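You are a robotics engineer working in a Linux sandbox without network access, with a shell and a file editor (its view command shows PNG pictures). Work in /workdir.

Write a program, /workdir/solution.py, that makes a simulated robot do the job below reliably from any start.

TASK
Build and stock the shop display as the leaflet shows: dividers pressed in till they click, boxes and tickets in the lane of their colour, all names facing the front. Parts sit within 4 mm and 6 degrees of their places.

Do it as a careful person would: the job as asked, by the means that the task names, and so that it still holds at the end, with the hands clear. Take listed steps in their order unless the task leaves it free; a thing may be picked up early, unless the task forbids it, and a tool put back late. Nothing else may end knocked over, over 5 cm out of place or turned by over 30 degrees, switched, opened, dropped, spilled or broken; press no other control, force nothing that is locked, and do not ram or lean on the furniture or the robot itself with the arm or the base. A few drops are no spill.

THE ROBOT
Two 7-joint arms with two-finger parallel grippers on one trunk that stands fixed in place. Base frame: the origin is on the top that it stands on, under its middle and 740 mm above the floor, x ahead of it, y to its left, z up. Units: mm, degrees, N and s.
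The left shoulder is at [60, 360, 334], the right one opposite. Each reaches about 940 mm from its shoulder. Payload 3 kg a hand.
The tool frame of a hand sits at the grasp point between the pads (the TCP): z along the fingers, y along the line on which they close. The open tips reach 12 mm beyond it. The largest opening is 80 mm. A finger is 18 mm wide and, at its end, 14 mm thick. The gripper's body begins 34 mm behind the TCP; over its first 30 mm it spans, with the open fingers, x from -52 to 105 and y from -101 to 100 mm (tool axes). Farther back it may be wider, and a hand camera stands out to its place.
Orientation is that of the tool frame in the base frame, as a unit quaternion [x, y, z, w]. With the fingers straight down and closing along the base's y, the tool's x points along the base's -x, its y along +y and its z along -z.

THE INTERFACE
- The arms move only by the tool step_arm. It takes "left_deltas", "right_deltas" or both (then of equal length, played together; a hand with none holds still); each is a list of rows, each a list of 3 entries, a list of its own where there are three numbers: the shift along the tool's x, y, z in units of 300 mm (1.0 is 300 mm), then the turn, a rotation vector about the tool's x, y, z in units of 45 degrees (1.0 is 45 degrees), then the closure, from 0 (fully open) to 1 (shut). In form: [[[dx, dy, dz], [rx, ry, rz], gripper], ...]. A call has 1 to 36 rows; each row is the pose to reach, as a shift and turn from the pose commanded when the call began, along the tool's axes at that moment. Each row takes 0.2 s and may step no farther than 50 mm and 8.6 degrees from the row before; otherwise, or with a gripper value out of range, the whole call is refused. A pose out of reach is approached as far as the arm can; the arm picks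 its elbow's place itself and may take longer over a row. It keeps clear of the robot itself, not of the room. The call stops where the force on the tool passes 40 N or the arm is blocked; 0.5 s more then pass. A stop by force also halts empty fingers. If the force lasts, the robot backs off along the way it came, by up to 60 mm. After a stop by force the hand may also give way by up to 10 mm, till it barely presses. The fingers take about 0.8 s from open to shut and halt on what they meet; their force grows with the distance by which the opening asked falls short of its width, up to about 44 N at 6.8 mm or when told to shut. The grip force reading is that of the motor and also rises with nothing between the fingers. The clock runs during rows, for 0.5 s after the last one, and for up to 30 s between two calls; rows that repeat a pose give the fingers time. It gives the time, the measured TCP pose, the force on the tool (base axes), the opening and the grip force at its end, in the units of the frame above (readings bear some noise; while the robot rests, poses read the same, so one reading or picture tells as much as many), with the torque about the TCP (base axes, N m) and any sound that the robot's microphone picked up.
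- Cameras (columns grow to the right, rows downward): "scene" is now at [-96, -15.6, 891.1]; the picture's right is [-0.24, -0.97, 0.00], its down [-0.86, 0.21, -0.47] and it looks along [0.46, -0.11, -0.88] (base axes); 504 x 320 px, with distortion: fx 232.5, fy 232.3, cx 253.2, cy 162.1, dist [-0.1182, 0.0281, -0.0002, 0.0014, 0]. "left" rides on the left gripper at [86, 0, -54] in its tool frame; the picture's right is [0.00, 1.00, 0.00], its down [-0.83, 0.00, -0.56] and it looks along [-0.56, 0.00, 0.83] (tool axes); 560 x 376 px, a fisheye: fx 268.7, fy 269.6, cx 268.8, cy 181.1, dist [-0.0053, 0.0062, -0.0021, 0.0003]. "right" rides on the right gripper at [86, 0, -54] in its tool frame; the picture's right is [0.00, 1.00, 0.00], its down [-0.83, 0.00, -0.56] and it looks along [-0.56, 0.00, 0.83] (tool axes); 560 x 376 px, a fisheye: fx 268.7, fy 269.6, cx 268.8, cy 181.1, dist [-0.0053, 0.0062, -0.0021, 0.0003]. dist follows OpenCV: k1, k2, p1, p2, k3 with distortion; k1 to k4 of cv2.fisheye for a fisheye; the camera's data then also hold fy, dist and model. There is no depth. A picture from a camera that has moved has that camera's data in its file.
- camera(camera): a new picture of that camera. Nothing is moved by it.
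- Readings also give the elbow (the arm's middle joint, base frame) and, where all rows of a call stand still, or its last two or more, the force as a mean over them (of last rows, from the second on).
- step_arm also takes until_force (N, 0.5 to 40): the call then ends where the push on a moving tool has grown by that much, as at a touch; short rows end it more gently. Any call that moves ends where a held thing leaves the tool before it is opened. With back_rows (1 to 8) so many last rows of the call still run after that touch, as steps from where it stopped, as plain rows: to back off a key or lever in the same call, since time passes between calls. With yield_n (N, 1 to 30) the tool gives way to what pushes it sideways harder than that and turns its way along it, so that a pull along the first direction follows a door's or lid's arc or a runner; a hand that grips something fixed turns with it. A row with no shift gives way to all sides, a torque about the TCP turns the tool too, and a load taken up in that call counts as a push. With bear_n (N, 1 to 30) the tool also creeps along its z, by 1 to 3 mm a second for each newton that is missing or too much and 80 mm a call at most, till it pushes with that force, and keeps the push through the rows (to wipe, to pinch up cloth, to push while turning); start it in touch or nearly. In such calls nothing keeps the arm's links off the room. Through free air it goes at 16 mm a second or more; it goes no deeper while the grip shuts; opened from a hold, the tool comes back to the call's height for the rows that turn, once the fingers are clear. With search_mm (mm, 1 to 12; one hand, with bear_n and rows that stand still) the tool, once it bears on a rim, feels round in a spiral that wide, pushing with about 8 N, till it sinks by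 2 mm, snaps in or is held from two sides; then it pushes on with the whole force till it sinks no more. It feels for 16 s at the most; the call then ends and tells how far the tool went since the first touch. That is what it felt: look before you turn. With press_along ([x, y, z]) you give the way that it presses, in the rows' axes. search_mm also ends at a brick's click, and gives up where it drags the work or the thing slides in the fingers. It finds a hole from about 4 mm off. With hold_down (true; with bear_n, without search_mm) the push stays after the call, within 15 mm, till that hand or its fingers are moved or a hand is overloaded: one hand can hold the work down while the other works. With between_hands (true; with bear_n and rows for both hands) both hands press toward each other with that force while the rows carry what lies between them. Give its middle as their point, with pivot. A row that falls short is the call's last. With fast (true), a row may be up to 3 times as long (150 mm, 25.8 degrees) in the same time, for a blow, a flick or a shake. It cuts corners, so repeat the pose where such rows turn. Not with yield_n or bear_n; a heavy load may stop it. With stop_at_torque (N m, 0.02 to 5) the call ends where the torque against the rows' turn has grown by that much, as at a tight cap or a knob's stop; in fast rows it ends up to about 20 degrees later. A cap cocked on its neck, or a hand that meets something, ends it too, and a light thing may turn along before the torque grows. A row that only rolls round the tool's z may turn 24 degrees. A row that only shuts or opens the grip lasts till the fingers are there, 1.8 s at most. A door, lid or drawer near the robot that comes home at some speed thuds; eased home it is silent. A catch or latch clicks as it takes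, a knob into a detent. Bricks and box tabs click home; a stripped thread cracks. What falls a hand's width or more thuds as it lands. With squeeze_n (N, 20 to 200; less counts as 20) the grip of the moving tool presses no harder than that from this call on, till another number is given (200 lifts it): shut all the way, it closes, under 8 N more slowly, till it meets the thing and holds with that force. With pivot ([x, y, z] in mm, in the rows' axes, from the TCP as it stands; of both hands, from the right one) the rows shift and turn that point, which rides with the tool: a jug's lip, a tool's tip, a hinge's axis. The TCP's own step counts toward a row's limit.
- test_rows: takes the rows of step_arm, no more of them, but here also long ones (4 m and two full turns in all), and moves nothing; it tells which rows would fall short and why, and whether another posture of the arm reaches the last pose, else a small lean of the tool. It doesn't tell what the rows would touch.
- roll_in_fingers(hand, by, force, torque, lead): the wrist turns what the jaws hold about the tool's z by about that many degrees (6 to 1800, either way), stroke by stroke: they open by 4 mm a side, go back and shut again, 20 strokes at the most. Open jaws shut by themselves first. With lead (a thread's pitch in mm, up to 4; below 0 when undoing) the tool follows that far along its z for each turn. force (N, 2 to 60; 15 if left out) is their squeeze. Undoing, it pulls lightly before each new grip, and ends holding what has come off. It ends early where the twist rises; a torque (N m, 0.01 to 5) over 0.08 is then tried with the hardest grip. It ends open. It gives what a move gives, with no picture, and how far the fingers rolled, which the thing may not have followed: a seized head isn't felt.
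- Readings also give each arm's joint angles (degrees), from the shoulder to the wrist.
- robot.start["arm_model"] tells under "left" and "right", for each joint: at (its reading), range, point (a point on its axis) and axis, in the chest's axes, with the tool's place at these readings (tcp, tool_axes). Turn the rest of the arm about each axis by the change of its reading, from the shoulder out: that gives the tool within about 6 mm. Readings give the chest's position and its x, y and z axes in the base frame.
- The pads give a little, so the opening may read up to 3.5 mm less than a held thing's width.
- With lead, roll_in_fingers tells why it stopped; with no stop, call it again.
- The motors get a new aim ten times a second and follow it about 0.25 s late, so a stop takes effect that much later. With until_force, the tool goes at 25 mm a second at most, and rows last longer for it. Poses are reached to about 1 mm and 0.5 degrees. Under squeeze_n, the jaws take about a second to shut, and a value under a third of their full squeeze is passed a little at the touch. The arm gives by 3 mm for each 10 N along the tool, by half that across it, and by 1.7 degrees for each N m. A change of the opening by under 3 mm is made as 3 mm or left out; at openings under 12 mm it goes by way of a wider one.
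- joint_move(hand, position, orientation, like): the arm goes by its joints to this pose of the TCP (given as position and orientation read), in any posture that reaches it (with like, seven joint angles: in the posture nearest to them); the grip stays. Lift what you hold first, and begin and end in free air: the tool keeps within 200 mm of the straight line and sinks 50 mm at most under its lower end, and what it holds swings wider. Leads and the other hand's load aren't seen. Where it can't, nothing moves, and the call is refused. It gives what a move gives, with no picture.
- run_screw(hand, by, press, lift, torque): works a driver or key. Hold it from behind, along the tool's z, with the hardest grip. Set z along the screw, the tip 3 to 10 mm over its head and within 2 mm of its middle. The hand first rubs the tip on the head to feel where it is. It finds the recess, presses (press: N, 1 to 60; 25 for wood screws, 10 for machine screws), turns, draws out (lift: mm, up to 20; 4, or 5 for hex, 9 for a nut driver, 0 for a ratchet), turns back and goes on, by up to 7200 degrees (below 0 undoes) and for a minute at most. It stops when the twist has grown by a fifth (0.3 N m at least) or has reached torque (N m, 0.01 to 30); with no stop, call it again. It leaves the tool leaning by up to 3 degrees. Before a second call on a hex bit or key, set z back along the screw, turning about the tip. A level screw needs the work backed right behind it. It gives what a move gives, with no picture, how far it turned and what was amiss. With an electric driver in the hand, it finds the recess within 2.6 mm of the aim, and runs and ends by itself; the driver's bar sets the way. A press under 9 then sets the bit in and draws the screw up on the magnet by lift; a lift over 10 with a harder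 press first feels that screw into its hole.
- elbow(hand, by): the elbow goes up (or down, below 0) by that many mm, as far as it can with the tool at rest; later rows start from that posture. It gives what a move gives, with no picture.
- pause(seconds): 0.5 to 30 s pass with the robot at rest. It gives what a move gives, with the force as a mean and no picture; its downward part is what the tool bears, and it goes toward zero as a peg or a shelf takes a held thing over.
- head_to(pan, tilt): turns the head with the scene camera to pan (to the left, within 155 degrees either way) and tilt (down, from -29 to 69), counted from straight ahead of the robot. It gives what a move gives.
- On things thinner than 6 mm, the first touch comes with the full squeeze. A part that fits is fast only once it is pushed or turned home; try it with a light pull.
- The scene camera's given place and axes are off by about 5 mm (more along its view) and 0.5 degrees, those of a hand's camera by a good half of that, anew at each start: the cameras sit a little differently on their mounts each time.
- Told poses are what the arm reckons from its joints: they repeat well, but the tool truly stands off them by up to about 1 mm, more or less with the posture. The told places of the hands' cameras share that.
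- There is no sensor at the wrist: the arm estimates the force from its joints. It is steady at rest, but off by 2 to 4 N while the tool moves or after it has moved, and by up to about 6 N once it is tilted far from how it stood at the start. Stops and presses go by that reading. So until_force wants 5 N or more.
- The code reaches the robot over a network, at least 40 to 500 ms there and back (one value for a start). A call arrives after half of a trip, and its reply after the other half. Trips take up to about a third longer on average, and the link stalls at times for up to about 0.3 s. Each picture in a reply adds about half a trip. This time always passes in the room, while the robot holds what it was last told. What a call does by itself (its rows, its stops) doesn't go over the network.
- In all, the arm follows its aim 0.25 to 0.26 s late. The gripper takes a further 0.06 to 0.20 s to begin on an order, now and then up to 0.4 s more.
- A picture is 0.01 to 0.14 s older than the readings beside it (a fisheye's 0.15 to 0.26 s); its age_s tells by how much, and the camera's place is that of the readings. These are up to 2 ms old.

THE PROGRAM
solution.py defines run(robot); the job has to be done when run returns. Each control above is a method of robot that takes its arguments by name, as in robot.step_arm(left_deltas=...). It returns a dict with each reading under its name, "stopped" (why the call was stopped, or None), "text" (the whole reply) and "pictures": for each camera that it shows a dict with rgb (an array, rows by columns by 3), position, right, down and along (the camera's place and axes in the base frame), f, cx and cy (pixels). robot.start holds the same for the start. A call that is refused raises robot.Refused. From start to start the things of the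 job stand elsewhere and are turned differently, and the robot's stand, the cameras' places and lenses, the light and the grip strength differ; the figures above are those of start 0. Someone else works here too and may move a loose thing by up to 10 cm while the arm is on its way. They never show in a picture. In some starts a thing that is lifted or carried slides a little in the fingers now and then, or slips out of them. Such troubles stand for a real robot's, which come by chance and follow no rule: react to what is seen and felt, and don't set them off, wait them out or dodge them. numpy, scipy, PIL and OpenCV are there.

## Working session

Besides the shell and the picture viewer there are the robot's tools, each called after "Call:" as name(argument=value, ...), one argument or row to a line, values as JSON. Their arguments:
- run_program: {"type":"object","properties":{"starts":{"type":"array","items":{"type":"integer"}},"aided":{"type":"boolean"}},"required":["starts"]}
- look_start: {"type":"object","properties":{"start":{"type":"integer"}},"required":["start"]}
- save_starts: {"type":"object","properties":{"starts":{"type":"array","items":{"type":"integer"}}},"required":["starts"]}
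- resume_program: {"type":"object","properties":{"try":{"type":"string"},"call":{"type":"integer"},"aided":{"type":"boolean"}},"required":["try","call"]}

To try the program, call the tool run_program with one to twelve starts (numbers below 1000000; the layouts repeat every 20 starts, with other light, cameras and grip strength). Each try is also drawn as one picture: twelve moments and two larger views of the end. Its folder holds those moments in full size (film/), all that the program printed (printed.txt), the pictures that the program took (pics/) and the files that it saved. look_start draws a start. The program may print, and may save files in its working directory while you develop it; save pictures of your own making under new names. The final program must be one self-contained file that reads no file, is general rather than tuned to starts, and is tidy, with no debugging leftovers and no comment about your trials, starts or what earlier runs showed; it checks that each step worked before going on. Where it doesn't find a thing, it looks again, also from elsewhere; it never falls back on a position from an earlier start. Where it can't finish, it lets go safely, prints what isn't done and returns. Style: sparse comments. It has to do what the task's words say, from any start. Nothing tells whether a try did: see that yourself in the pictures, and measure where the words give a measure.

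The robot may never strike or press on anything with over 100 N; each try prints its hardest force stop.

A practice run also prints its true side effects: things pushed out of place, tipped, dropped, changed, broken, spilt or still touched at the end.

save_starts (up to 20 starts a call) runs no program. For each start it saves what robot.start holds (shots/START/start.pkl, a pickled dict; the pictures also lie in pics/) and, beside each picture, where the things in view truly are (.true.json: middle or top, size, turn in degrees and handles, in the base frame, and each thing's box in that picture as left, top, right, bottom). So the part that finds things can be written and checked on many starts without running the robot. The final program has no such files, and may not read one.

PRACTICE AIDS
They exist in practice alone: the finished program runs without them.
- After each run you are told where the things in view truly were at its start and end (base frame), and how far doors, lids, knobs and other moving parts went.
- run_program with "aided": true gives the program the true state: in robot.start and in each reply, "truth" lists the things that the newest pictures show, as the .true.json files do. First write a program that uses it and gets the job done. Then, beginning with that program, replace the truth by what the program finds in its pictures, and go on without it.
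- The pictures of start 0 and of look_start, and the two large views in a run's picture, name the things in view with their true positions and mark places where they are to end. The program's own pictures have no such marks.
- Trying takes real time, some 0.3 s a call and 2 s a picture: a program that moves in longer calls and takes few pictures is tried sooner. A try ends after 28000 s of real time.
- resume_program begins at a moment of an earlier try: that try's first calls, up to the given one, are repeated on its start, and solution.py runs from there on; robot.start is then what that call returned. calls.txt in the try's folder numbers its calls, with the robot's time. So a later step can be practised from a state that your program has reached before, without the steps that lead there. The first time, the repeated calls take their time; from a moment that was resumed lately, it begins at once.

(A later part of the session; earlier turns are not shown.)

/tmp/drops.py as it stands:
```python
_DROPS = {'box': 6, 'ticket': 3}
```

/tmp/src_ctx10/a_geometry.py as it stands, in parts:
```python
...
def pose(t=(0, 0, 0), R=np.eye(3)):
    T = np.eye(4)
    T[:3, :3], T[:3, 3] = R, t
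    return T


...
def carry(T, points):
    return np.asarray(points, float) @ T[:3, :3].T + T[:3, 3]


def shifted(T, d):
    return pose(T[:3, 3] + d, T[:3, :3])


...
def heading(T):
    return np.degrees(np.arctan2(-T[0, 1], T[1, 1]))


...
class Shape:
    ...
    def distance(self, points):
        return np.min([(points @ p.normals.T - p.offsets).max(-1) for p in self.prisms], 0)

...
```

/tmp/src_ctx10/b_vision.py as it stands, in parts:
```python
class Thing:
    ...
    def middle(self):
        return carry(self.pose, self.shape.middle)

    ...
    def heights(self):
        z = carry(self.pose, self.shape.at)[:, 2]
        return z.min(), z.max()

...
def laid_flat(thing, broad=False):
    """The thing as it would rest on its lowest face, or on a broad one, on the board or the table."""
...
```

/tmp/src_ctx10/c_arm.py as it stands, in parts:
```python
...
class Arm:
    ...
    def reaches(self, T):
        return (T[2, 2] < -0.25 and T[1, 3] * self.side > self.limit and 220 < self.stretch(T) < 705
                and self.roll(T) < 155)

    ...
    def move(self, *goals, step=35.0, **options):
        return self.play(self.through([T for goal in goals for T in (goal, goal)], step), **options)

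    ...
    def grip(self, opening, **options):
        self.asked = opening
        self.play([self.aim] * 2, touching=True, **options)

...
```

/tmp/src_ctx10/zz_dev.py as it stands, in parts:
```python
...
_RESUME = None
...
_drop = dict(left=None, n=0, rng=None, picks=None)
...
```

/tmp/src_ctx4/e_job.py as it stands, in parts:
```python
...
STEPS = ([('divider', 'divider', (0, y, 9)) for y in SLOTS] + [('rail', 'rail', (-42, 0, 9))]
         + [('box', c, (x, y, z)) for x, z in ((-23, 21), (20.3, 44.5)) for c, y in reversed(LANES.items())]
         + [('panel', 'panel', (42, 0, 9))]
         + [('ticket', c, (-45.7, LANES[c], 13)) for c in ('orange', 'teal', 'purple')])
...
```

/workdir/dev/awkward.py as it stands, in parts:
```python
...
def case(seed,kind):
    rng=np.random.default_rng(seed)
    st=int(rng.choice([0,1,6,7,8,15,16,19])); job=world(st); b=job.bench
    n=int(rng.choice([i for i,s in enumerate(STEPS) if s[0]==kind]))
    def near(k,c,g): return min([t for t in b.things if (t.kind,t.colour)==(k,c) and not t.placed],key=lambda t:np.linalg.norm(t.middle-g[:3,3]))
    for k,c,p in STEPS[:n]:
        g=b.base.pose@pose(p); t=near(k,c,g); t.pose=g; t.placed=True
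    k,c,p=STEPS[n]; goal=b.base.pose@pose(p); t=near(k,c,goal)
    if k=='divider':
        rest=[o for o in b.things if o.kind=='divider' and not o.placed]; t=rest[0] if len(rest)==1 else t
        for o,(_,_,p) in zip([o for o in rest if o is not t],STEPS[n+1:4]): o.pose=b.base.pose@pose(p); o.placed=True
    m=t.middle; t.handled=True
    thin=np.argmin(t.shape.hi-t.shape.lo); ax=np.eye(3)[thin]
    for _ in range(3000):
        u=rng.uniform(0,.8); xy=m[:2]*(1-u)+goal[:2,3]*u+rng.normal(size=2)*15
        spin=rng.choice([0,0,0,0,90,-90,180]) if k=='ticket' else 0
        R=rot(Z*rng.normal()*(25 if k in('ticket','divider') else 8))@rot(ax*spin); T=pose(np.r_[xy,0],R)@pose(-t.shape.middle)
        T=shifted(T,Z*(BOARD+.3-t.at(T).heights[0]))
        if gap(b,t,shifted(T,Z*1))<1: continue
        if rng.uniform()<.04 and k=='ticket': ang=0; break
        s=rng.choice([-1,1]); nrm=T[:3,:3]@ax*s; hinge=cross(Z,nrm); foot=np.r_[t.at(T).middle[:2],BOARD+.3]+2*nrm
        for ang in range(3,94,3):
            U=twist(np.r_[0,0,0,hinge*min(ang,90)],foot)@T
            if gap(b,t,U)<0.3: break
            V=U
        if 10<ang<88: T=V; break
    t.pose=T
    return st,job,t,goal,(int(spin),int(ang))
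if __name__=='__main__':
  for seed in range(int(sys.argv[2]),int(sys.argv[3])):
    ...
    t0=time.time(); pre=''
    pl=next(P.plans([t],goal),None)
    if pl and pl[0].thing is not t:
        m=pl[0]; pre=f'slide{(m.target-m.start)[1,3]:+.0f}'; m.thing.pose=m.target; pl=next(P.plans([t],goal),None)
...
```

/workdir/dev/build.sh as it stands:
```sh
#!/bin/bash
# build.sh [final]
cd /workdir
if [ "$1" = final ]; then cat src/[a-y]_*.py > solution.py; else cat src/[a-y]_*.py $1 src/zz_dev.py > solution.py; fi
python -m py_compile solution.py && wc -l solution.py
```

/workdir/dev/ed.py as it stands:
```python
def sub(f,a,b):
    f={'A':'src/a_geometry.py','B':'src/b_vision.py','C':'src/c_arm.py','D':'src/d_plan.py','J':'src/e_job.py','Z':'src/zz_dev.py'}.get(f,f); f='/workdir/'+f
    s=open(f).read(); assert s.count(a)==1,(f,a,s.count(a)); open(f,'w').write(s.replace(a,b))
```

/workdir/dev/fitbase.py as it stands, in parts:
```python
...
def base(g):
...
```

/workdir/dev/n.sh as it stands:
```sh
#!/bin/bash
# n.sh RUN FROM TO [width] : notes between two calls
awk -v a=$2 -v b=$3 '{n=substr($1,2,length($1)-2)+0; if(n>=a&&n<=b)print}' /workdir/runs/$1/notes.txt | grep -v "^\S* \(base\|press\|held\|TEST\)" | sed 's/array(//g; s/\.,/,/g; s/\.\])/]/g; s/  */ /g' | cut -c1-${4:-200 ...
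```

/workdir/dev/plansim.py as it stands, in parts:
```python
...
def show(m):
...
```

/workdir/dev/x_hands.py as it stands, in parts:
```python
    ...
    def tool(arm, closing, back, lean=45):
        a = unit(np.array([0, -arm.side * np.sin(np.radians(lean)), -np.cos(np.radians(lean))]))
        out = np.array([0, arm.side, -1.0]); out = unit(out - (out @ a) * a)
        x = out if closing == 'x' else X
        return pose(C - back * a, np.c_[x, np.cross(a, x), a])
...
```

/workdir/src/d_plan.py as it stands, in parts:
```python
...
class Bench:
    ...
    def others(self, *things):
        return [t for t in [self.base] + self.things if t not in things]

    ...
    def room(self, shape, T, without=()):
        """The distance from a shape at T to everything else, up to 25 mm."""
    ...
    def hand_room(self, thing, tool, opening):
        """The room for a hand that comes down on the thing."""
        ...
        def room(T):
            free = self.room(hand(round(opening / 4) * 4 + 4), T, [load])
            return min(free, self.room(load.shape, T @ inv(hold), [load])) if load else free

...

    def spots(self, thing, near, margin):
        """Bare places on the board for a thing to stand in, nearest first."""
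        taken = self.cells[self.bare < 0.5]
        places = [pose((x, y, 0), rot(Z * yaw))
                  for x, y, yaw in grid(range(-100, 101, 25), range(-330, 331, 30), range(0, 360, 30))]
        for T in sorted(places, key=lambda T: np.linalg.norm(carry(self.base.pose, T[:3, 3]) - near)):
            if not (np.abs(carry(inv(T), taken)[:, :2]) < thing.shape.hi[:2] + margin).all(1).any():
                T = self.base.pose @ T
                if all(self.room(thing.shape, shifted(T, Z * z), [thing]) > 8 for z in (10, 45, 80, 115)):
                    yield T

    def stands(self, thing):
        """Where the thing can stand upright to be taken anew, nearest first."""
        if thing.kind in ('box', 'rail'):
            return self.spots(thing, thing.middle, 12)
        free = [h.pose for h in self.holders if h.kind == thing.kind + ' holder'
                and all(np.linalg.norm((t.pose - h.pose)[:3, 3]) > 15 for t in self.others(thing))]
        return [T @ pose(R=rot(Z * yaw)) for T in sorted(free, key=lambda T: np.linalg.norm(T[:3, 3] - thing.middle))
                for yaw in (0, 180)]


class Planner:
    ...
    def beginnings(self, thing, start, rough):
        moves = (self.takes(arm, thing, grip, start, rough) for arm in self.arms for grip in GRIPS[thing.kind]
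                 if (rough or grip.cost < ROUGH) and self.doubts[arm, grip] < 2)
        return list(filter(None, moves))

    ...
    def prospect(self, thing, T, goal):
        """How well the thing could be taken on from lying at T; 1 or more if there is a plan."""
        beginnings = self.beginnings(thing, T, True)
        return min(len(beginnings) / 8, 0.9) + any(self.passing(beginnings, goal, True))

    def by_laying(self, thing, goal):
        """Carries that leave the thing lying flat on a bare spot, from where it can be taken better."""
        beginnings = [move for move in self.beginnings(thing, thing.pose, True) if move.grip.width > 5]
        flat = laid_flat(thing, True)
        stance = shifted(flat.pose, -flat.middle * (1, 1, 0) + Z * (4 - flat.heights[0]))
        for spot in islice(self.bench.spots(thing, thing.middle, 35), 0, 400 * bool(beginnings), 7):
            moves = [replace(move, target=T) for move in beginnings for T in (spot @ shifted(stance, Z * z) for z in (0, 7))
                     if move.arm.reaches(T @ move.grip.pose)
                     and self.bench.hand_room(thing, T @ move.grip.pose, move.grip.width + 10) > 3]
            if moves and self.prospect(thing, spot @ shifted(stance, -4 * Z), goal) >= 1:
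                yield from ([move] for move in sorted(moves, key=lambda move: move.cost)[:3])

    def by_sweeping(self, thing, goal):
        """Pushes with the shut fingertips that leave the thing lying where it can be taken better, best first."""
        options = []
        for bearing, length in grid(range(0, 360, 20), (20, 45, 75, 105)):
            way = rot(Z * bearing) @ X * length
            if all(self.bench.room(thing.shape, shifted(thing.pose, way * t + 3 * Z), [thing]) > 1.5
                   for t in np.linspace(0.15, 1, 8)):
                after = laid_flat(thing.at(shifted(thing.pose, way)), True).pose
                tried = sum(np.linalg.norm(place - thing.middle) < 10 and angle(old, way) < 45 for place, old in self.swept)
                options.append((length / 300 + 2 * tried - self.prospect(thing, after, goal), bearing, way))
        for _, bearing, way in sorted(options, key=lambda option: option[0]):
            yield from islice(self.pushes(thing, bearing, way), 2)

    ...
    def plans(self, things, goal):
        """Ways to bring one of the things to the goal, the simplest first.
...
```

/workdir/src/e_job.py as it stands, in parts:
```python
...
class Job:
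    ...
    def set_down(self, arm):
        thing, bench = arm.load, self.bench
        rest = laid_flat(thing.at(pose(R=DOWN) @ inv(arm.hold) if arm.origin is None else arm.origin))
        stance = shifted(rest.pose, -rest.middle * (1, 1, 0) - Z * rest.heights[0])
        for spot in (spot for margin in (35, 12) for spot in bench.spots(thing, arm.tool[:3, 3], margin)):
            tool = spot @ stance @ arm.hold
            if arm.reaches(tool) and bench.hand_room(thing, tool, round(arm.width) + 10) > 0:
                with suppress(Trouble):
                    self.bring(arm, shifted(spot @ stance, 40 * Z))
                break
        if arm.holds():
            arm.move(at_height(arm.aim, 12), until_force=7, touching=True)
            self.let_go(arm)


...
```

```bash
cd /workdir && cat > /tmp/w2.py <<'E'
import sys; sys.path.insert(0,'/workdir/dev')
from awkward import *
for seed in (3,8):
    st,job,t,goal,s=case(seed,'ticket'); b=job.bench; P=job.planner
    B=P.beginnings(t,t.pose,True); print([(show(m),m.grip.pose[:3,3].round().tolist()) for m in B],(b.bare>.5).mean())
    flat = laid_flat(t, True)
    stance = shifted(flat.pose, -flat.middle * (1, 1, 0) + Z * (4 - flat.heights[0]))
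    for spot in islice(b.spots(t,t.middle,35),0,100,7):
        print(spot[:3,3].round(),round(heading(spot)),[(m.arm.reaches(T@m.grip.pose),round(b.hand_room(t,T@m.grip.pose,m.grip.width+10))) for m in B for T in [spot@shifted(stance,7*Z)]],round(P.prospect(t,spot@shifted(stance,-4*Z),goal),2))
E
python /tmp/w2.py
```

```text
[('l+90P40', [-12.0, 0.0, 19.0]), ('l+90P40', [-12.0, 0.0, 11.0]), ('r+90P40', [-12.0, 0.0, 19.0]), ('r+90P40', [-12.0, 0.0, 11.0])] 0.6705211999329647
[453. -10.   9.] 0 [(np.True_, -2), (np.True_, -9), (np.True_, -2), (np.True_, -9)] 0.0
[ 278. -190.    9.] 30 [(np.True_, 7), (np.True_, 6), (np.False_, 7), (np.False_, 6)] 0.75
[ 278. -190.    9.] -120 [(np.False_, 0), (np.False_, 0), (np.False_, 0), (np.False_, 0)] 0.0
[ 303. -190.    9.] -120 [(np.False_, -2), (np.False_, 6), (np.True_, -2), (np.True_, 6)] 0.12
[ 328. -190.    9.] 60 [(np.True_, -15), (np.True_, -12), (np.False_, -15), (np.False_, -12)] 1.5
[ 353. -190.    9.] 120 [(np.True_, -11), (np.True_, -14), (np.True_, -11), (np.True_, -14)] 0.25
[ 378. -190.    9.] 120 [(np.True_, -12), (np.True_, -13), (np.True_, -12), (np.True_, -13)] 1.5
[ 277. -220.    9.] -150 [(np.False_, 12), (np.False_, 6), (np.False_, 12), (np.False_, 6)] 0.0
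[ 403. -190.    9.] 120 [(np.True_, -12), (np.True_, -12), (np.True_, -12), (np.True_, -12)] 1.5
[ 352. -220.    9.] -30 [(np.False_, 4), (np.True_, -4), (np.True_, 4), (np.True_, -4)] 0.25
[ 428. -190.    9.] 120 [(np.True_, -4), (np.True_, -2), (np.True_, -4), (np.True_, -2)] 1.5
[ 428. -190.    9.] -30 [(np.True_, 7), (np.True_, 1), (np.True_, 7), (np.True_, 1)] 0.25
[('l+180w38', [-8.0, 12.0, 19.0]), ('l-180w38', [-7.0, 15.0, 19.0]), ('l+180P38w38', [-12.0, 0.0, 19.0]), ('r+180w38', [-8.0, 12.0, 19.0]), ('r-180w38', [-7.0, 15.0, 19.0]), ('r+180P38w38', [-12.0, 0.0, 19.0])] 0.6705211999329647
[ 453. -110.    9.] 0 [(np.True_, 9), (np.True_, 6), (np.True_, -1), (np.True_, 9), (np.True_, 6), (np.True_, -1)] 0.0
[453. -50.   9.] 180 [(np.True_, -7), (np.False_, -41), (np.True_, -7), (np.True_, -7), (np.False_, -41), (np.True_, -7)] 0.0
[ 278. -290.    9.] 120 [(np.False_, -6), (np.False_, -19), (np.False_, 2), (np.False_, -6), (np.False_, -19), (np.False_, 2)] 0.0
[ 278. -290.    9.] -30 [(np.False_, -12), (np.False_, -9), (np.False_, -13), (np.False_, -12), (np.True_, -9), (np.False_, -13)] 0.0
[ 328. -290.    9.] 60 [(np.False_, -11), (np.False_, -31), (np.False_, -13), (np.False_, -11), (np.False_, -31), (np.False_, -13)] 0.0
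[ 453. -200.    9.] 180 [(np.True_, -12), (np.True_, -38), (np.True_, -7), (np.True_, -12), (np.False_, -38), (np.True_, -7)] 0.0
[ 378. -290.    9.] 120 [(np.False_, -12), (np.False_, -19), (np.False_, -17), (np.True_, -12), (np.False_, -19), (np.True_, -17)] 0.0
[ 428. -260.    9.] -60 [(np.False_, -4), (np.False_, 6), (np.False_, -12), (np.True_, -4), (np.True_, 6), (np.True_, -12)] 0.0
[ 403. -290.    9.] 120 [(np.False_, -11), (np.False_, -32), (np.False_, -12), (np.True_, -11), (np.False_, -32), (np.True_, -12)] 0.0
[ 352. -320.    9.] -30 [(np.False_, -1), (np.False_, 6), (np.False_, -8), (np.False_, -1), (np.True_, 6), (np.False_, -8)] 0.0
[ 428. -290.    9.] 120 [(np.False_, -12), (np.False_, -47), (np.False_, -13), (np.True_, -12), (np.False_, -47), (np.True_, -13)] 0.12
[ 428. -290.    9.] -30 [(np.False_, 9), (np.False_, 6), (np.False_, 4), (np.True_, 9), (np.True_, 6), (np.True_, 4)] 0.12
```

```bash
cd /workdir && cat > /tmp/e3.py <<'E'
import sys; sys.path.insert(0,'/workdir/dev')
from ed import sub
sub('D','''        for spot in islice(self.bench.spots(thing, thing.middle, 35), 0, 400 * bool(beginnings), 7):
            moves = [replace(move, target=T) for move in beginnings for T in (spot @ shifted(stance, Z * z) for z in (0, 7))
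                     if move.arm.reaches(T @ move.grip.pose)
''','''        for spot in islice(self.bench.spots(thing, thing.middle, (70, 30)), 0, 600 * bool(beginnings), 7):
            targets = [spot @ shifted(stance, Z * z) for z in (0, 7)]
            moves = [replace(move, target=T) for move, T in product(beginnings, targets)
                     if move.arm.reaches(T @ move.grip.pose)
''')
sub('D','''    def spots(self, thing, near, margin):
        """Bare places on the board for a thing to stand in, nearest first."""''','''    def spots(self, thing, near, margins):
        """Bare places on the board for a thing to stand in, with each margin in turn, nearest first."""''')
sub('D','''        for T in sorted(places, key=lambda T: np.linalg.norm(carry(self.base.pose, T[:3, 3]) - near)):
''','''        places.sort(key=lambda T: np.linalg.norm(carry(self.base.pose, T[:3, 3]) - near))
        for margin, T in product(margins, places):
''')
sub('D','self.spots(thing, thing.middle, 12)','self.spots(thing, thing.middle, [12])')
sub('J','for spot in (spot for margin in (35, 12) for spot in bench.spots(thing, arm.tool[:3, 3], margin)):','for spot in bench.spots(thing, arm.tool[:3, 3], (35, 12)):')
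sub('dev/awkward.py',"    t.pose=T\n","""    t.pose=T
    P=carry(b.base.pose,b.cells)+Z*3; b.bare=1.0*(abs(b.cells[:,0])<138)*(abs(b.cells[:,1])<398)*(np.min([o.distance(P) for o in b.others()+b.holders],0)>4)
""")
E
python /tmp/e3.py; (timeout 570 python dev/awkward.py ticket 14 30 > /tmp/d.txt 2>&1 &) ; for i in 3 8 11; do timeout 190 python dev/awkward.py ticket $i $((i+1)); done; sleep 200; cat /tmp/d.txt
```

```text
3 16 (0, 63) [-74.  29.  12.] -15  4 tl+90P40 32
8 15 (90, 39) [-65.  32.  18.] -95  6 tr+180P38w38 18
11 1 (-90, 30) [-65.  78.  19.] 68  3 tr+180w38 14
14 1 (90, 24) [-53. 112.  20.] -112  2 tr+135w3@226>tl+45>tr-8 6
15 19 (0, 51) [-72.  66.  14.] -13  0 NONE 123
16 8 (180, 60) [-89. 164.  12.] -174  5 tl-158A45w3@286>tr+60>tr-8 8
17 15 (0, 33) [-96. 144.  18.] -1  30 tl-15>tl+20far 5
18 19 (-90, 87) [-70. 198.   4.] -63  4 tr+180P38w38@203>tl-14>tl-8 6
19 8 (180, 0) [-76. 217.  19.] 178  13 tl-158w3@286>tr+60>tr-8 3
20 19 (0, 42) [-60.  53.  16.] 3  0 NONE 60
21 6 (-90, 18) [-90. 155.  20.] -78  8 tl-112w3@208>tr+14far>tl+20far 6
22 16 (180, 57) [-89. 216.  13.] 173  8 tl-90P40@257>tr-8 7
23 0 (0, 42) [-66.  93.  16.] -53  8 tl+60>tl+30far 5
24 7 (0, 87) [-79. 117.   4.] -6  6 tl-90P40@155>tr+8far>tl+20far 8
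25 8 (0, 0) [-68. 155.  19.] 6  19 tr-8 1
26 16 (180, 45) [-86. 196.  16.] 151  17 tl-112@214>tr-8 6
27 0 (0, 0) [-72. 225.  19.] -4  38 tr-14>tl+30far 3
28 15 (0, 39) [-68.  68.  17.] -12  6 tl+68>tr+14far>tl+20far 8
```

```bash
cd /workdir && cat > /tmp/e4.py <<'E'
import sys; sys.path.insert(0,'/workdir/dev')
from ed import sub
sub('D','''            if all(self.bench.room(thing.shape, shifted(thing.pose, way * t + 3 * Z), [thing]) > 1.5
                   for t in np.linspace(0.15, 1, 8)):
''','''            rub = max(2 - self.bench.room(thing.shape, shifted(thing.pose, way * t + 3 * Z), [thing])
                      for t in np.linspace(0.15, 1, 8))
            if rub < 4.5:
''')
sub('D','options.append((length / 300 + 2 * tried - self.prospect(thing, after, goal), bearing, way))','''cost = length / 300 + max(rub, 0) / 4 + 2 * tried - self.prospect(thing, after, goal)
                options.append((cost, bearing, way))''')
sub('dev/awkward.py',"""        rest=[o for o in b.things if o.kind=='divider' and not o.placed]; t=rest[0] if len(rest)==1 else t
        for o,(_,_,p) in zip([o for o in rest if o is not t],STEPS[n+1:4]): o.pose=b.base.pose@pose(p); o.placed=True
""","""        job.later=list(zip(sorted([o for o in b.things if o.kind=='divider' and not o.placed and o is not t],key=lambda o:-o.middle[1]),STEPS[n:3]))
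""")
sub('dev/awkward.py',"u=rng.uniform(0,.8);","u=rng.uniform(0,.8)**2;")
sub('dev/awkward.py',"""    pl=next(P.plans([t],goal),None)
    if pl and""","""    for o,(_,_,p) in getattr(job,'later',[]):
        goal=b.base.pose@pose(p); pl=next(P.plans([t,o],goal),None)
        if pl and pl[0].thing is t: break
        o.pose=goal; o.placed=True; pre+='+'; goal=b.base.pose@pose(STEPS[3][2])
    else: pl=next(P.plans([t],goal),None)
    if pl and""")
E
python /tmp/e4.py; (timeout 570 python dev/awkward.py divider 0 24 > /tmp/d.txt 2>&1 &) ; for i in 15 20; do timeout 280 python dev/awkward.py ticket $i $((i+1)); done; sleep 100; cat /tmp/d.txt
```

```text
15 19 (90, 57) [-85. 181.  14.] 115  17 tr-112A45w3@209>tl+20far 11
20 19 (0, 63) [-89. 164.  12.] -12  14 tl-68 29
0 16 (0, 12) [ -15. -144.   33.] -18  39 dr+20 2
1 7 (0, 21) [ -21. -170.   32.] 23 slide-100 15 dr+10 6
2 16 (0, 69) [ -47. -169.   16.] 7  10 dl+0P46@248>dr-40 5
3 16 (0, 57) [ -76. -105.   21.] 12  52 dr+20A-45>dr+20 10
4 15 (0, 60) [ -57. -250.   20.] 8  12 dr+20A-36>dr+20 3
5 15 (0, 54) [ -24. -187.   23.] -2  7 dr+20A-45>dr+20 4
6 7 (0, 45) [-113. -258.   26.] 25 + 0 NONE 9
7 19 (0, 63) [ -69. -157.   19.] -32 + 0 dSWEEPr[-13.  23.] 23
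8 15 (0, 30) [ -66. -196.   31.] -13  14 dr+20 1
9 7 (0, 21) [ -24. -193.   32.] -10  4 dr+20 0
10 16 (0, 36) [ -57. -289.   29.] 8  7 dr+0 0
11 1 (0, 72) [ -36. -118.   14.] -7  14 dr+0P21@197>dl-20 5
12 8 (0, 33) [-30. -96.  30.] 5  23 dl+0A-15>dr+20 5
13 19 (0, 42) [ -47. -306.   27.] -9  3 dr+30A-36>dr+30 1
14 1 (0, 57) [ -33. -236.   21.] 10  4 dr+20A45>dr+20 1
15 19 (0, 66) [ -23. -171.   17.] 8 + 0 dSWEEPr[13. 23.] 14
16 8 (0, 18) [ -57. -295.   33.] -36  15 dr+10 1
17 15 (0, 27) [ -76. -375.   31.] 23  7 dr+30 0
18 19 (0, 30) [ -71. -166.   31.] 40  7 dr+20 1
19 8 (0, 39) [ -33. -180.   28.] 16  22 dr+10A26>dr+20 6
20 19 (0, 66) [ -34. -230.   17.] 10 ++ 0 dSWEEPr[ 20. -17.] 14
21 6 (0, 60) [ -81. -292.   20.] -1  7 dr+20A26>dr+20 1
22 16 (0, 15) [ -44. -174.   33.] 54  9 dr+0 1
23 0 (0, 51) [ -48. -285.   24.] 11  3 dr+30A45>dr+30 1
```

```bash
cd /workdir && cat > /tmp/e5.py <<'E'
import sys; sys.path.insert(0,'/workdir/dev')
from ed import sub
sub('Z',"    if _RESUME and k > _RESUME[2]: raise SystemExit\n","    if _RESUME and k > _RESUME[2] or k > globals().get('_LAST', 99): raise SystemExit\n")
sub('Z',"{k: int(rng.integers(n)) for k, n in _DROPS.items()}","{k: rng.choice(n[0], n[1], replace=False) if isinstance(n, tuple) else rng.integers(n, size=1) for k, n in _DROPS.items()}")
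sub('Z',"if _drop['picks'][k] == 0: _drop['left'] = _drop['rng'].uniform(50, 260)","if 0 in _drop['picks'][k]: _drop['left'] = _drop['rng'].uniform(*globals().get('_SPAN', (50, 260)))")
E
python /tmp/e5.py; echo "_DROPS = {'divider': (5, 2)}; _LAST = 0; _SPAN = (110, 230)" > /tmp/drops.py; dev/build.sh /tmp/drops.py
```

```text
2018 solution.py
```

Call:
run_program(
  starts=[160,161,166,167,168,179],
  aided=true,
)

```text
start 160: the program ran to its end; ended at 460 s after 260 calls; force stops 0; side effects: none; picture: runs/037_start160/film.png
truly, at the start (base frame, mm): front rail middle [374.0, -271.0, 26.0], turned 94.0 degrees; back panel middle [410.0, -310.0, 85.0], turned -90.0 degrees; teal floss box middle [288.0, 300.0, 45.0], turned -84.0 degrees; teal floss box middle [388.0, 130.0, 45.0], turned -100.0 degrees; teal price ticket middle [203.0, 220.0, 28.0], turned -90.0 degrees; orange plaster box middle [288.0, 215.0, 45.0], turned -20.0 degrees; orange plaster box middle [388.0, 300.0, 45.0], turned -90.0 degrees; orange price ticket middle [203.0, 140.0, 28.0], turned -90.0 degrees; purple cotton bud box middle [288.0, 130.0, 45.0], turned -98.0 degrees; purple cotton bud box middle [388.0, 215.0, 45.0], turned -76.0 degrees; purple price ticket middle [203.0, 300.0, 28.0], turned -90.0 degrees; lane divider middle [233.0, -225.0, 42.0], turned -90.0 degrees; lane divider middle [233.0, -281.0, 42.0], turned -90.0 degrees; lane divider middle [233.0, -337.0, 42.0], turned -90.0 degrees; lane divider middle [233.0, -393.0, 42.0], turned -90.0 degrees; display leaflet middle [564.0, 281.0, 133.0], turned -89.0 degrees
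truly, at the end (base frame, mm): front rail middle [374.0, -271.0, 26.0], turned 94.0 degrees; back panel middle [409.0, -359.0, 85.0], turned -90.0 degrees; teal floss box middle [288.0, 300.0, 45.0], turned -84.0 degrees; teal floss box middle [388.0, 130.0, 45.0], turned -100.0 degrees; teal price ticket middle [203.0, 220.0, 28.0], turned -90.0 degrees; orange plaster box middle [288.0, 215.0, 45.0], turned -20.0 degrees; orange plaster box middle [388.0, 300.0, 45.0], turned -90.0 degrees; orange price ticket middle [203.0, 140.0, 28.0], turned -90.0 degrees; purple cotton bud box middle [288.0, 130.0, 45.0], turned -98.0 degrees; purple cotton bud box middle [388.0, 215.0, 45.0], turned -76.0 degrees; purple price ticket middle [203.0, 300.0, 28.0], turned -90.0 degrees; lane divider middle [303.0, -67.0, 51.0], turned -90.0 degrees; lane divider middle [303.0, -121.0, 51.0], turned -90.0 degrees; lane divider middle [303.0, 41.0, 51.0], turned -89.0 degrees; lane divider middle [303.0, -13.0, 51.0], turned -90.0 degrees; display base middle [303.0, -40.0, 34.0], turned -90.0 degrees
Trouble with the divider: the held thing left the tool.
Trouble with the divider: the held thing left the tool.

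start 161: the program ran to its end; ended at 408 s after 211 calls; force stops 0; side effects: none; picture: runs/037_start161/film.png
truly, at the start (base frame, mm): front rail middle [324.0, -368.0, 26.0], turned 103.0 degrees; back panel middle [410.0, -260.0, 85.0], turned -90.0 degrees; teal floss box middle [288.0, 350.0, 45.0], turned -84.0 degrees; teal floss box middle [388.0, 180.0, 45.0], turned -100.0 degrees; teal price ticket middle [203.0, 270.0, 28.0], turned -90.0 degrees; orange plaster box middle [288.0, 265.0, 45.0], turned -20.0 degrees; orange plaster box middle [388.0, 350.0, 45.0], turned -90.0 degrees; orange price ticket middle [203.0, 190.0, 28.0], turned -90.0 degrees; purple cotton bud box middle [288.0, 180.0, 45.0], turned -98.0 degrees; purple cotton bud box middle [388.0, 265.0, 45.0], turned -76.0 degrees; purple price ticket middle [203.0, 350.0, 28.0], turned -90.0 degrees; lane divider middle [233.0, -175.0, 42.0], turned -90.0 degrees; lane divider middle [233.0, -231.0, 42.0], turned -90.0 degrees; lane divider middle [233.0, -287.0, 42.0], turned -90.0 degrees; lane divider middle [233.0, -343.0, 42.0], turned -90.0 degrees; display leaflet middle [570.0, 303.0, 133.0], turned -91.0 degrees
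truly, at the end (base frame, mm): front rail middle [324.0, -368.0, 26.0], turned 103.0 degrees; back panel middle [410.0, -260.0, 85.0], turned -90.0 degrees; teal floss box middle [288.0, 350.0, 45.0], turned -84.0 degrees; teal floss box middle [388.0, 180.0, 45.0], turned -100.0 degrees; teal price ticket middle [203.0, 270.0, 28.0], turned -90.0 degrees; orange plaster box middle [288.0, 265.0, 45.0], turned -20.0 degrees; orange plaster box middle [388.0, 350.0, 45.0], turned -90.0 degrees; orange price ticket middle [203.0, 190.0, 28.0], turned -90.0 degrees; purple cotton bud box middle [288.0, 180.0, 45.0], turned -98.0 degrees; purple cotton bud box middle [388.0, 265.0, 45.0], turned -76.0 degrees; purple price ticket middle [203.0, 350.0, 28.0], turned -90.0 degrees; lane divider middle [303.0, 91.0, 51.0], turned -90.0 degrees; lane divider middle [303.0, 37.0, 51.0], turned -90.0 degrees; lane divider middle [242.0, -281.0, 27.0], turned -90.0 degrees; lane divider middle [302.0, -71.0, 51.0], turned -90.0 degrees
Trouble with the divider: the held thing left the tool.
Trouble with the divider: no hand can get at it.
Trouble with the divider: no hand can get at it.
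Trouble with the divider: no hand can get at it.
Stopped: too many attempts with the divider failed. Not done: divider, rail, purple box, orange box, teal box, purple box, orange box, teal box, panel, orange ticket, teal ticket, purple ticket.

start 166: the program ran to its end; ended at 1427 s after 659 calls; force stops 1, the hardest at 40 N; side effects: none; picture: runs/037_start166/film.png
truly, at the start (base frame, mm): front rail middle [390.0, -360.0, 26.0], turned -90.0 degrees; back panel middle [460.0, -360.0, 85.0], turned -90.0 degrees; teal floss box middle [338.0, 250.0, 45.0], turned -84.0 degrees; teal floss box middle [438.0, 80.0, 45.0], turned -100.0 degrees; teal price ticket middle [253.0, 170.0, 28.0], turned -90.0 degrees; orange plaster box middle [348.0, 154.0, 45.0], turned -66.0 degrees; orange plaster box middle [457.0, 241.0, 45.0], turned -95.0 degrees; orange price ticket middle [253.0, 90.0, 28.0], turned -90.0 degrees; purple cotton bud box middle [338.0, 80.0, 45.0], turned -98.0 degrees; purple cotton bud box middle [438.0, 165.0, 45.0], turned -76.0 degrees; purple price ticket middle [253.0, 250.0, 28.0], turned -90.0 degrees; lane divider middle [283.0, -275.0, 42.0], turned -90.0 degrees; lane divider middle [283.0, -331.0, 42.0], turned -90.0 degrees; lane divider middle [283.0, -387.0, 42.0], turned -90.0 degrees; lane divider middle [283.0, -443.0, 42.0], turned -90.0 degrees; display leaflet middle [608.0, 233.0, 133.0], turned -90.0 degrees
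truly, at the end (base frame, mm): front rail middle [390.0, -360.0, 26.0], turned -90.0 degrees; back panel middle [459.0, -360.0, 85.0], turned -90.0 degrees; teal floss box middle [338.0, 250.0, 45.0], turned -84.0 degrees; teal floss box middle [438.0, 80.0, 45.0], turned -100.0 degrees; teal price ticket middle [253.0, 170.0, 28.0], turned -90.0 degrees; orange plaster box middle [348.0, 154.0, 45.0], turned -66.0 degrees; orange plaster box middle [457.0, 241.0, 45.0], turned -95.0 degrees; orange price ticket middle [253.0, 90.0, 28.0], turned -90.0 degrees; purple cotton bud box middle [338.0, 80.0, 45.0], turned -98.0 degrees; purple cotton bud box middle [438.0, 165.0, 45.0], turned -76.0 degrees; purple price ticket middle [253.0, 250.0, 28.0], turned -90.0 degrees; lane divider middle [353.0, -8.0, 51.0], turned -90.0 degrees; lane divider middle [296.0, -313.0, 22.0], turned -90.0 degrees; lane divider middle [353.0, -62.0, 51.0], turned -90.0 degrees; lane divider middle [352.0, -170.0, 51.0], turned -90.0 degrees; display base middle [353.0, -89.0, 34.0], turned -90.0 degrees
Trouble with the divider: the held thing left the tool.
Trouble with the divider: the held thing left the tool.
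Trouble with the divider: the fingers met something beside the divider.
Trouble with the divider: the right arm fell short.
Trouble with the divider: the fingers missed the divider.
Trouble with the divider: the fingers missed the divider.
Stopped: too many attempts with the divider failed. Not done: divider, rail, purple box, orange box, teal box, purple box, orange box, teal box, panel, orange ticket, teal ticket, purple ticket.

start 167: the program ran to its end; ended at 767 s after 381 calls; force stops 0; side effects: none; picture: runs/037_start167/film.png
truly, at the start (base frame, mm): front rail middle [340.0, -410.0, 26.0], turned -90.0 degrees; back panel middle [410.0, -410.0, 85.0], turned -90.0 degrees; teal floss box middle [288.0, 200.0, 45.0], turned -84.0 degrees; teal floss box middle [388.0, 30.0, 45.0], turned -100.0 degrees; teal price ticket middle [203.0, 120.0, 28.0], turned -90.0 degrees; orange plaster box middle [288.0, 115.0, 45.0], turned -20.0 degrees; orange plaster box middle [394.0, 216.0, 45.0], turned -131.0 degrees; orange price ticket middle [203.0, 40.0, 28.0], turned -90.0 degrees; purple cotton bud box middle [288.0, 30.0, 45.0], turned -98.0 degrees; purple cotton bud box middle [388.0, 115.0, 45.0], turned -76.0 degrees; purple price ticket middle [203.0, 200.0, 28.0], turned -90.0 degrees; lane divider middle [233.0, -325.0, 42.0], turned -90.0 degrees; lane divider middle [233.0, -381.0, 42.0], turned -90.0 degrees; lane divider middle [233.0, -437.0, 42.0], turned -90.0 degrees; lane divider middle [233.0, -493.0, 42.0], turned -90.0 degrees; display leaflet middle [566.0, 143.0, 133.0], turned -88.0 degrees
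truly, at the end (base frame, mm): front rail middle [340.0, -410.0, 26.0], turned -90.0 degrees; back panel middle [411.0, -479.0, 85.0], turned -90.0 degrees; teal floss box middle [288.0, 200.0, 45.0], turned -84.0 degrees; teal floss box middle [388.0, 30.0, 45.0], turned -100.0 degrees; teal price ticket middle [203.0, 120.0, 28.0], turned -90.0 degrees; orange plaster box middle [288.0, 115.0, 45.0], turned -20.0 degrees; orange plaster box middle [394.0, 216.0, 45.0], turned -131.0 degrees; orange price ticket middle [203.0, 40.0, 28.0], turned -90.0 degrees; purple cotton bud box middle [288.0, 30.0, 45.0], turned -98.0 degrees; purple cotton bud box middle [388.0, 115.0, 45.0], turned -76.0 degrees; purple price ticket middle [203.0, 200.0, 28.0], turned -90.0 degrees; lane divider middle [303.0, -59.0, 51.0], turned -90.0 degrees; lane divider middle [303.0, -113.0, 51.0], turned -90.0 degrees; lane divider middle [302.0, -221.0, 51.0], turned -90.0 degrees; lane divider middle [303.0, -167.0, 51.0], turned -91.0 degrees; display base middle [303.0, -140.0, 34.0], turned -90.0 degrees
Trouble with the divider: the held thing left the tool.
Trouble with the divider: the held thing left the tool.
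Trouble with the divider: the divider does not go in.
Trouble with the divider: the divider is not where it was.

start 168: the program ran to its end; ended at 2646 s after 1588 calls; force stops 4, the hardest at 41 N; side effects: none; picture: runs/037_start168/film.png
truly, at the start (base frame, mm): front rail middle [390.0, -260.0, 26.0], turned -90.0 degrees; back panel middle [460.0, -260.0, 85.0], turned -90.0 degrees; teal floss box middle [338.0, 350.0, 45.0], turned -84.0 degrees; teal floss box middle [456.0, 178.0, 45.0], turned 110.0 degrees; teal price ticket middle [253.0, 270.0, 28.0], turned -90.0 degrees; orange plaster box middle [338.0, 265.0, 45.0], turned -20.0 degrees; orange plaster box middle [438.0, 350.0, 45.0], turned -90.0 degrees; orange price ticket middle [253.0, 190.0, 28.0], turned -90.0 degrees; purple cotton bud box middle [351.0, 182.0, 45.0], turned 176.0 degrees; purple cotton bud box middle [438.0, 265.0, 45.0], turned -76.0 degrees; purple price ticket middle [253.0, 350.0, 28.0], turned -90.0 degrees; lane divider middle [283.0, -175.0, 42.0], turned -90.0 degrees; lane divider middle [283.0, -231.0, 42.0], turned -90.0 degrees; lane divider middle [283.0, -287.0, 42.0], turned -90.0 degrees; lane divider middle [283.0, -343.0, 42.0], turned -90.0 degrees; display leaflet middle [615.0, 350.0, 133.0], turned -92.0 degrees
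truly, at the end (base frame, mm): front rail middle [394.0, -259.0, 26.0], turned -90.0 degrees; back panel middle [463.0, -259.0, 85.0], turned -90.0 degrees; teal floss box middle [342.0, 351.0, 45.0], turned -84.0 degrees; teal floss box middle [460.0, 179.0, 45.0], turned 110.0 degrees; teal price ticket middle [257.0, 271.0, 28.0], turned -90.0 degrees; orange plaster box middle [342.0, 266.0, 45.0], turned -20.0 degrees; orange plaster box middle [442.0, 351.0, 45.0], turned -90.0 degrees; orange price ticket middle [257.0, 191.0, 28.0], turned -90.0 degrees; purple cotton bud box middle [355.0, 183.0, 45.0], turned 176.0 degrees; purple cotton bud box middle [442.0, 266.0, 45.0], turned -76.0 degrees; purple price ticket middle [257.0, 351.0, 28.0], turned -90.0 degrees; lane divider middle [353.0, -75.0, 38.0], turned 89.0 degrees; lane divider middle [358.0, 86.0, 51.0], turned -91.0 degrees; lane divider middle [357.0, 32.0, 51.0], turned -91.0 degrees; lane divider middle [287.0, -342.0, 42.0], turned -90.0 degrees
Trouble with the divider: the held thing left the tool.
Trouble with the divider: the fingers missed the divider.
Trouble with the divider: the divider does not go in.
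Trouble with the divider: the held thing left the tool.
Trouble with the divider: the divider does not go in.
Trouble with the divider: stopped in row 2 (left hand): the force on the tool passed its limit at 41 N (the readings are from after the stop).
Trouble with the divider: the divider does not click.
Trouble with the divider: the divider does not click.
Trouble with the divider: the divider does not click.
Trouble with the divider: the divider does not click.
Trouble with the divider: stopped in row 2 (left hand): the force on the tool passed its limit at 40 N (the readings are from after the stop).
Trouble with the divider: the fingers missed the divider.
Trouble with the divider: the fingers missed the divider.
Trouble with the divider: the fingers missed the divider.
Trouble with the divider: the divider does not click.
Trouble with the divider: the divider does not click.
Trouble with the divider: stopped in row 2 (left hand): the force on the tool passed its limit at 41 N (the readings are from after the stop).
Trouble with the divider: the base has moved.
Trouble with the divider: the divider does not click.
Stopped: too many attempts with the divider failed. Not done: divider, divider, rail, purple box, orange box, teal box, purple box, orange box, teal box, panel, orange ticket, teal ticket, purple ticket.

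start 179: the program ran to its end; ended at 464 s after 229 calls; force stops 0; side effects: none; picture: runs/037_start179/film.png
truly, at the start (base frame, mm): front rail middle [340.0, -360.0, 26.0], turned -90.0 degrees; back panel middle [410.0, -360.0, 85.0], turned -90.0 degrees; teal floss box middle [300.0, 269.0, 45.0], turned 174.0 degrees; teal floss box middle [408.0, 60.0, 45.0], turned 95.0 degrees; teal price ticket middle [203.0, 170.0, 28.0], turned -90.0 degrees; orange plaster box middle [288.0, 165.0, 45.0], turned -20.0 degrees; orange plaster box middle [388.0, 250.0, 45.0], turned -90.0 degrees; orange price ticket middle [203.0, 90.0, 28.0], turned -90.0 degrees; purple cotton bud box middle [288.0, 80.0, 45.0], turned -98.0 degrees; purple cotton bud box middle [388.0, 165.0, 45.0], turned -76.0 degrees; purple price ticket middle [203.0, 250.0, 28.0], turned -90.0 degrees; lane divider middle [233.0, -275.0, 42.0], turned -90.0 degrees; lane divider middle [233.0, -331.0, 42.0], turned -90.0 degrees; lane divider middle [233.0, -387.0, 42.0], turned -90.0 degrees; lane divider middle [233.0, -443.0, 42.0], turned -90.0 degrees; display leaflet middle [565.0, 196.0, 133.0], turned -89.0 degrees
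truly, at the end (base frame, mm): front rail middle [340.0, -360.0, 26.0], turned -90.0 degrees; back panel middle [409.0, -360.0, 85.0], turned -90.0 degrees; teal floss box middle [300.0, 269.0, 45.0], turned 174.0 degrees; teal floss box middle [408.0, 60.0, 45.0], turned 95.0 degrees; teal price ticket middle [203.0, 170.0, 28.0], turned -90.0 degrees; orange plaster box middle [288.0, 165.0, 45.0], turned -20.0 degrees; orange plaster box middle [388.0, 250.0, 45.0], turned -90.0 degrees; orange price ticket middle [203.0, 90.0, 28.0], turned -90.0 degrees; purple cotton bud box middle [288.0, 80.0, 45.0], turned -98.0 degrees; purple cotton bud box middle [388.0, 165.0, 45.0], turned -76.0 degrees; purple price ticket middle [203.0, 250.0, 28.0], turned -90.0 degrees; lane divider middle [302.0, -9.0, 51.0], turned -89.0 degrees; lane divider middle [259.0, -262.0, 24.0], turned -90.0 degrees; lane divider middle [303.0, -117.0, 51.0], turned -89.0 degrees; lane divider middle [303.0, -171.0, 51.0], turned -90.0 degrees; display base middle [303.0, -90.0, 34.0], turned -90.0 degrees
Trouble with the divider: the held thing left the tool.
Trouble with the divider: no hand can get at it.
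Trouble with the divider: no hand can get at it.
Trouble with the divider: no hand can get at it.
Stopped: too many attempts with the divider failed. Not done: divider, rail, purple box, orange box, teal box, purple box, orange box, teal box, panel, orange ticket, teal ticket, purple ticket.
```

```bash
cd /workdir; f(){ dev/n.sh $1 $2 $3 ${4:-175} | grep -v "^\S* \(WIDE\|STEP\|gone\|confirm\|calibrate\)"; }; for r in 160 161 179; do echo == $r; f 037_start$r 60 2000 | awk '/DROPPED/{p=1} p' | grep -v "\] \(hold\|stock\)" | head -24; done
```

```text
== 160
[76] DROPPED divider [ 283. -124.6 151. ]
[76] TROUBLE the held thing left the tool
[96] front divider 0.609206708599721 0.6542454491791844 0.8963889000349018 [-0.49 0.08 -0.22] <err [0.5 0.9 0.8] yaw 0 tilt 84>
[106] plan [('divider', 'left', [-27.0, -12.0, 24.0], 48, [382.0, -17.0, 149.0]), ('divider', 'right', [24.0, 0.0, 53.0], 4, [303.0, -13.0, 18.0])] 18
[109] pick divider left [-27. -12. 24.] -0.0 [-21. -4. 158.] moved [ 0.44 -0.38 0.19] [-0.02 -0.22 -0.13] 0.69 188 <err [0.9 0.5 1. ] yaw 0 tilt 84>
[112] grasp divider left 48 46.2 [ 0.5 -0.7 -2.3] <err [-0.1 0.5 -0. ] yaw 0 tilt 84>
[117] DROPPED divider [ 238. -101.9 169. ]
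[117] TROUBLE the held thing left the tool
[145] front divider 0.6344892725921394 0.7345483463520054 0.9442191114996717 [ 0.05 -0.01 -0.12] <err [-0.5 1. 0. ] yaw 0 tilt 94>
[157] plan [('divider', 'right', [-27.0, -12.0, 24.0], 48, [386.0, 127.0, 149.0]), ('divider', 'left', [24.0, 0.0, 53.0], 4, [303.0, -67.0, 18.0])] 21
[160] pick divider right [-27. -12. 24.] 0.0 [ 45. -3. -167.] moved [-0.01 -0.13 0.09] [-0.01 0.16 0.08] 0.87 182 <err [-0.5 0.8 0.1] yaw 0 tilt 94>
[163] grasp divider right 48 46.0 [ 0.8 1.2 -0.7] <err [-0.5 -0.2 0.1] yaw 0 tilt 93>
[171] pass divider left [24. 0. 53.] [0.47 0.46 1.13] [ 0.12 -0.36 -0.72] 0.92 78 <err [-0.2 1.1 1.4] yaw -0 tilt 46> <err [-0.7 0.6 0.2] yaw 1 tilt 46>
[174] grasp divider left 4 4.0 [-0.2 0.1 -2.9] <err [-0.2 1.1 1.4] yaw -0 tilt 46>
[183] lower divider True 1.4 [ 0.7 -1.9 -1.2] heard: snap
[192] plan [('panel', 'right', [0.0, -10.0, 145.0], 4, [416.0, -359.0, 10.0])] 10
[195] pick panel right [ 0. -10. 145.] -0.0 [-3. -3. 90.] moved [-0.31 -0.61 -0.08] [ 0.01 -0.15 -0.06] 0.96 118 <err [-0.2 0.1 1.3] yaw 0 tilt 4>
[198] grasp panel right 4 4.0 [ 1.2 -0.3 -2.4] <err [-0.2 0.1 1.3] yaw 0 tilt 4>
[205] plan [('divider', 'right', [24.0, 0.0, 53.0], 4, [303.0, -121.0, 18.0])] 1
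[208] pick divider right [24. 0. 53.] -0.0 [-0. 30. -0.] moved [-0.82 0.46 0.05] [ 0.7 -0. 0.38] 0.9 135 <err [-0.4 0.6 0.7] yaw 0 tilt 0>
[211] grasp divider right 4 4.0 [-3.6 -1.1 0.6] <err [-0.4 0.6 0.7] yaw 0 tilt 0>
[217] lower divider True 0.3 [-0.4 -0.1 2.6] heard: snap
[225] plan [('divider', 'right', [24.0, 0.0, 53.0], 4, [302.0, 41.0, 18.0])] 5
[228] pick divider right [24. 0. 53.] -0.0 [-0. 30. 0.] moved [-0.98 0.33 0.05] [ 0.08 -0. 0.18] 0.93 102 <err [-0.2 0.6 0.9] yaw 0 tilt 0>
== 161
[116] DROPPED divider [ 265.6 -252.7 150.4]
[116] TROUBLE the held thing left the tool
[140] front divider 0.8018217351381873 0.7081342860147177 0.9020410889764001 [-2.17 0.14 0.05] <err [ 0. -0.4 0.6] yaw -1 tilt 59>
[142] plan [('divider', 'right', [24.0, 0.0, 53.0], 4, [302.0, -71.0, 18.0])] 3
[145] pick divider right [24. 0. 53.] -0.0 [-0. 30. -0.] moved [0.31 0.2 0.09] [ 0.23 -0. -0.03] 0.93 131 <err [-0.1 0.2 0.6] yaw -0 tilt 0>
[148] grasp divider right 4 3.8 [ 1. 0.2 -0.3] <err [-0.1 0.2 0.6] yaw -0 tilt 0>
[154] lower divider True 0.4 [ 1.6 -0.1 -3.3] heard: snap
[157] TROUBLE no hand can get at it
[174] TROUBLE no hand can get at it
[191] TROUBLE no hand can get at it
[208] GAVE UP 0 too many attempts with the divider failed
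== 179
[96] DROPPED divider [ 283.4 -230.6 150.7]
[96] TROUBLE the held thing left the tool
[125] front divider 0.6350462681018967 0.5808127693814427 0.8866274049918148 [-1.91 -1.38 -0.07] <err [0.4 0. 0.7] yaw 2 tilt 66>
[127] plan [('divider', 'right', [24.0, 0.0, 53.0], 4, [303.0, -117.0, 18.0])] 3
[130] pick divider right [24. 0. 53.] 0.0 [ 0. 30. -0.] moved [-0.16 0.49 0.11] [-0.26 0.01 0.06] 0.94 130 <err [0.7 0.1 0.6] yaw 0 tilt 0>
[133] grasp divider right 4 4.1 [-1.4 -1.2 0.1] <err [0.7 0.1 0.6] yaw 0 tilt 0>
[139] lower divider True 2.0 [-1. -2.7 -1.4] 
[151] plan [('divider', 'right', [24.0, 0.0, 53.0], 4, [303.0, -171.0, 18.0])] 8
[154] pick divider right [24. 0. 53.] -0.0 [-0. 30. -0.] moved [-0.49 0.38 0.07] [0.53 0.01 0.4 ] 0.88 130 <err [ 0.3 -0.2 0.3] yaw 0 tilt 0>
[157] grasp divider right 4 4.1 [-0.4 -2.9 0. ] <err [ 0.3 -0.2 0.3] yaw 0 tilt 0>
[163] lower divider True 0.4 [ 0.1 -0.8 -1.9] 
[178] TROUBLE no hand can get at it
[192] TROUBLE no hand can get at it
[209] TROUBLE no hand can get at it
[226] GAVE UP 0 too many attempts with the divider failed
```

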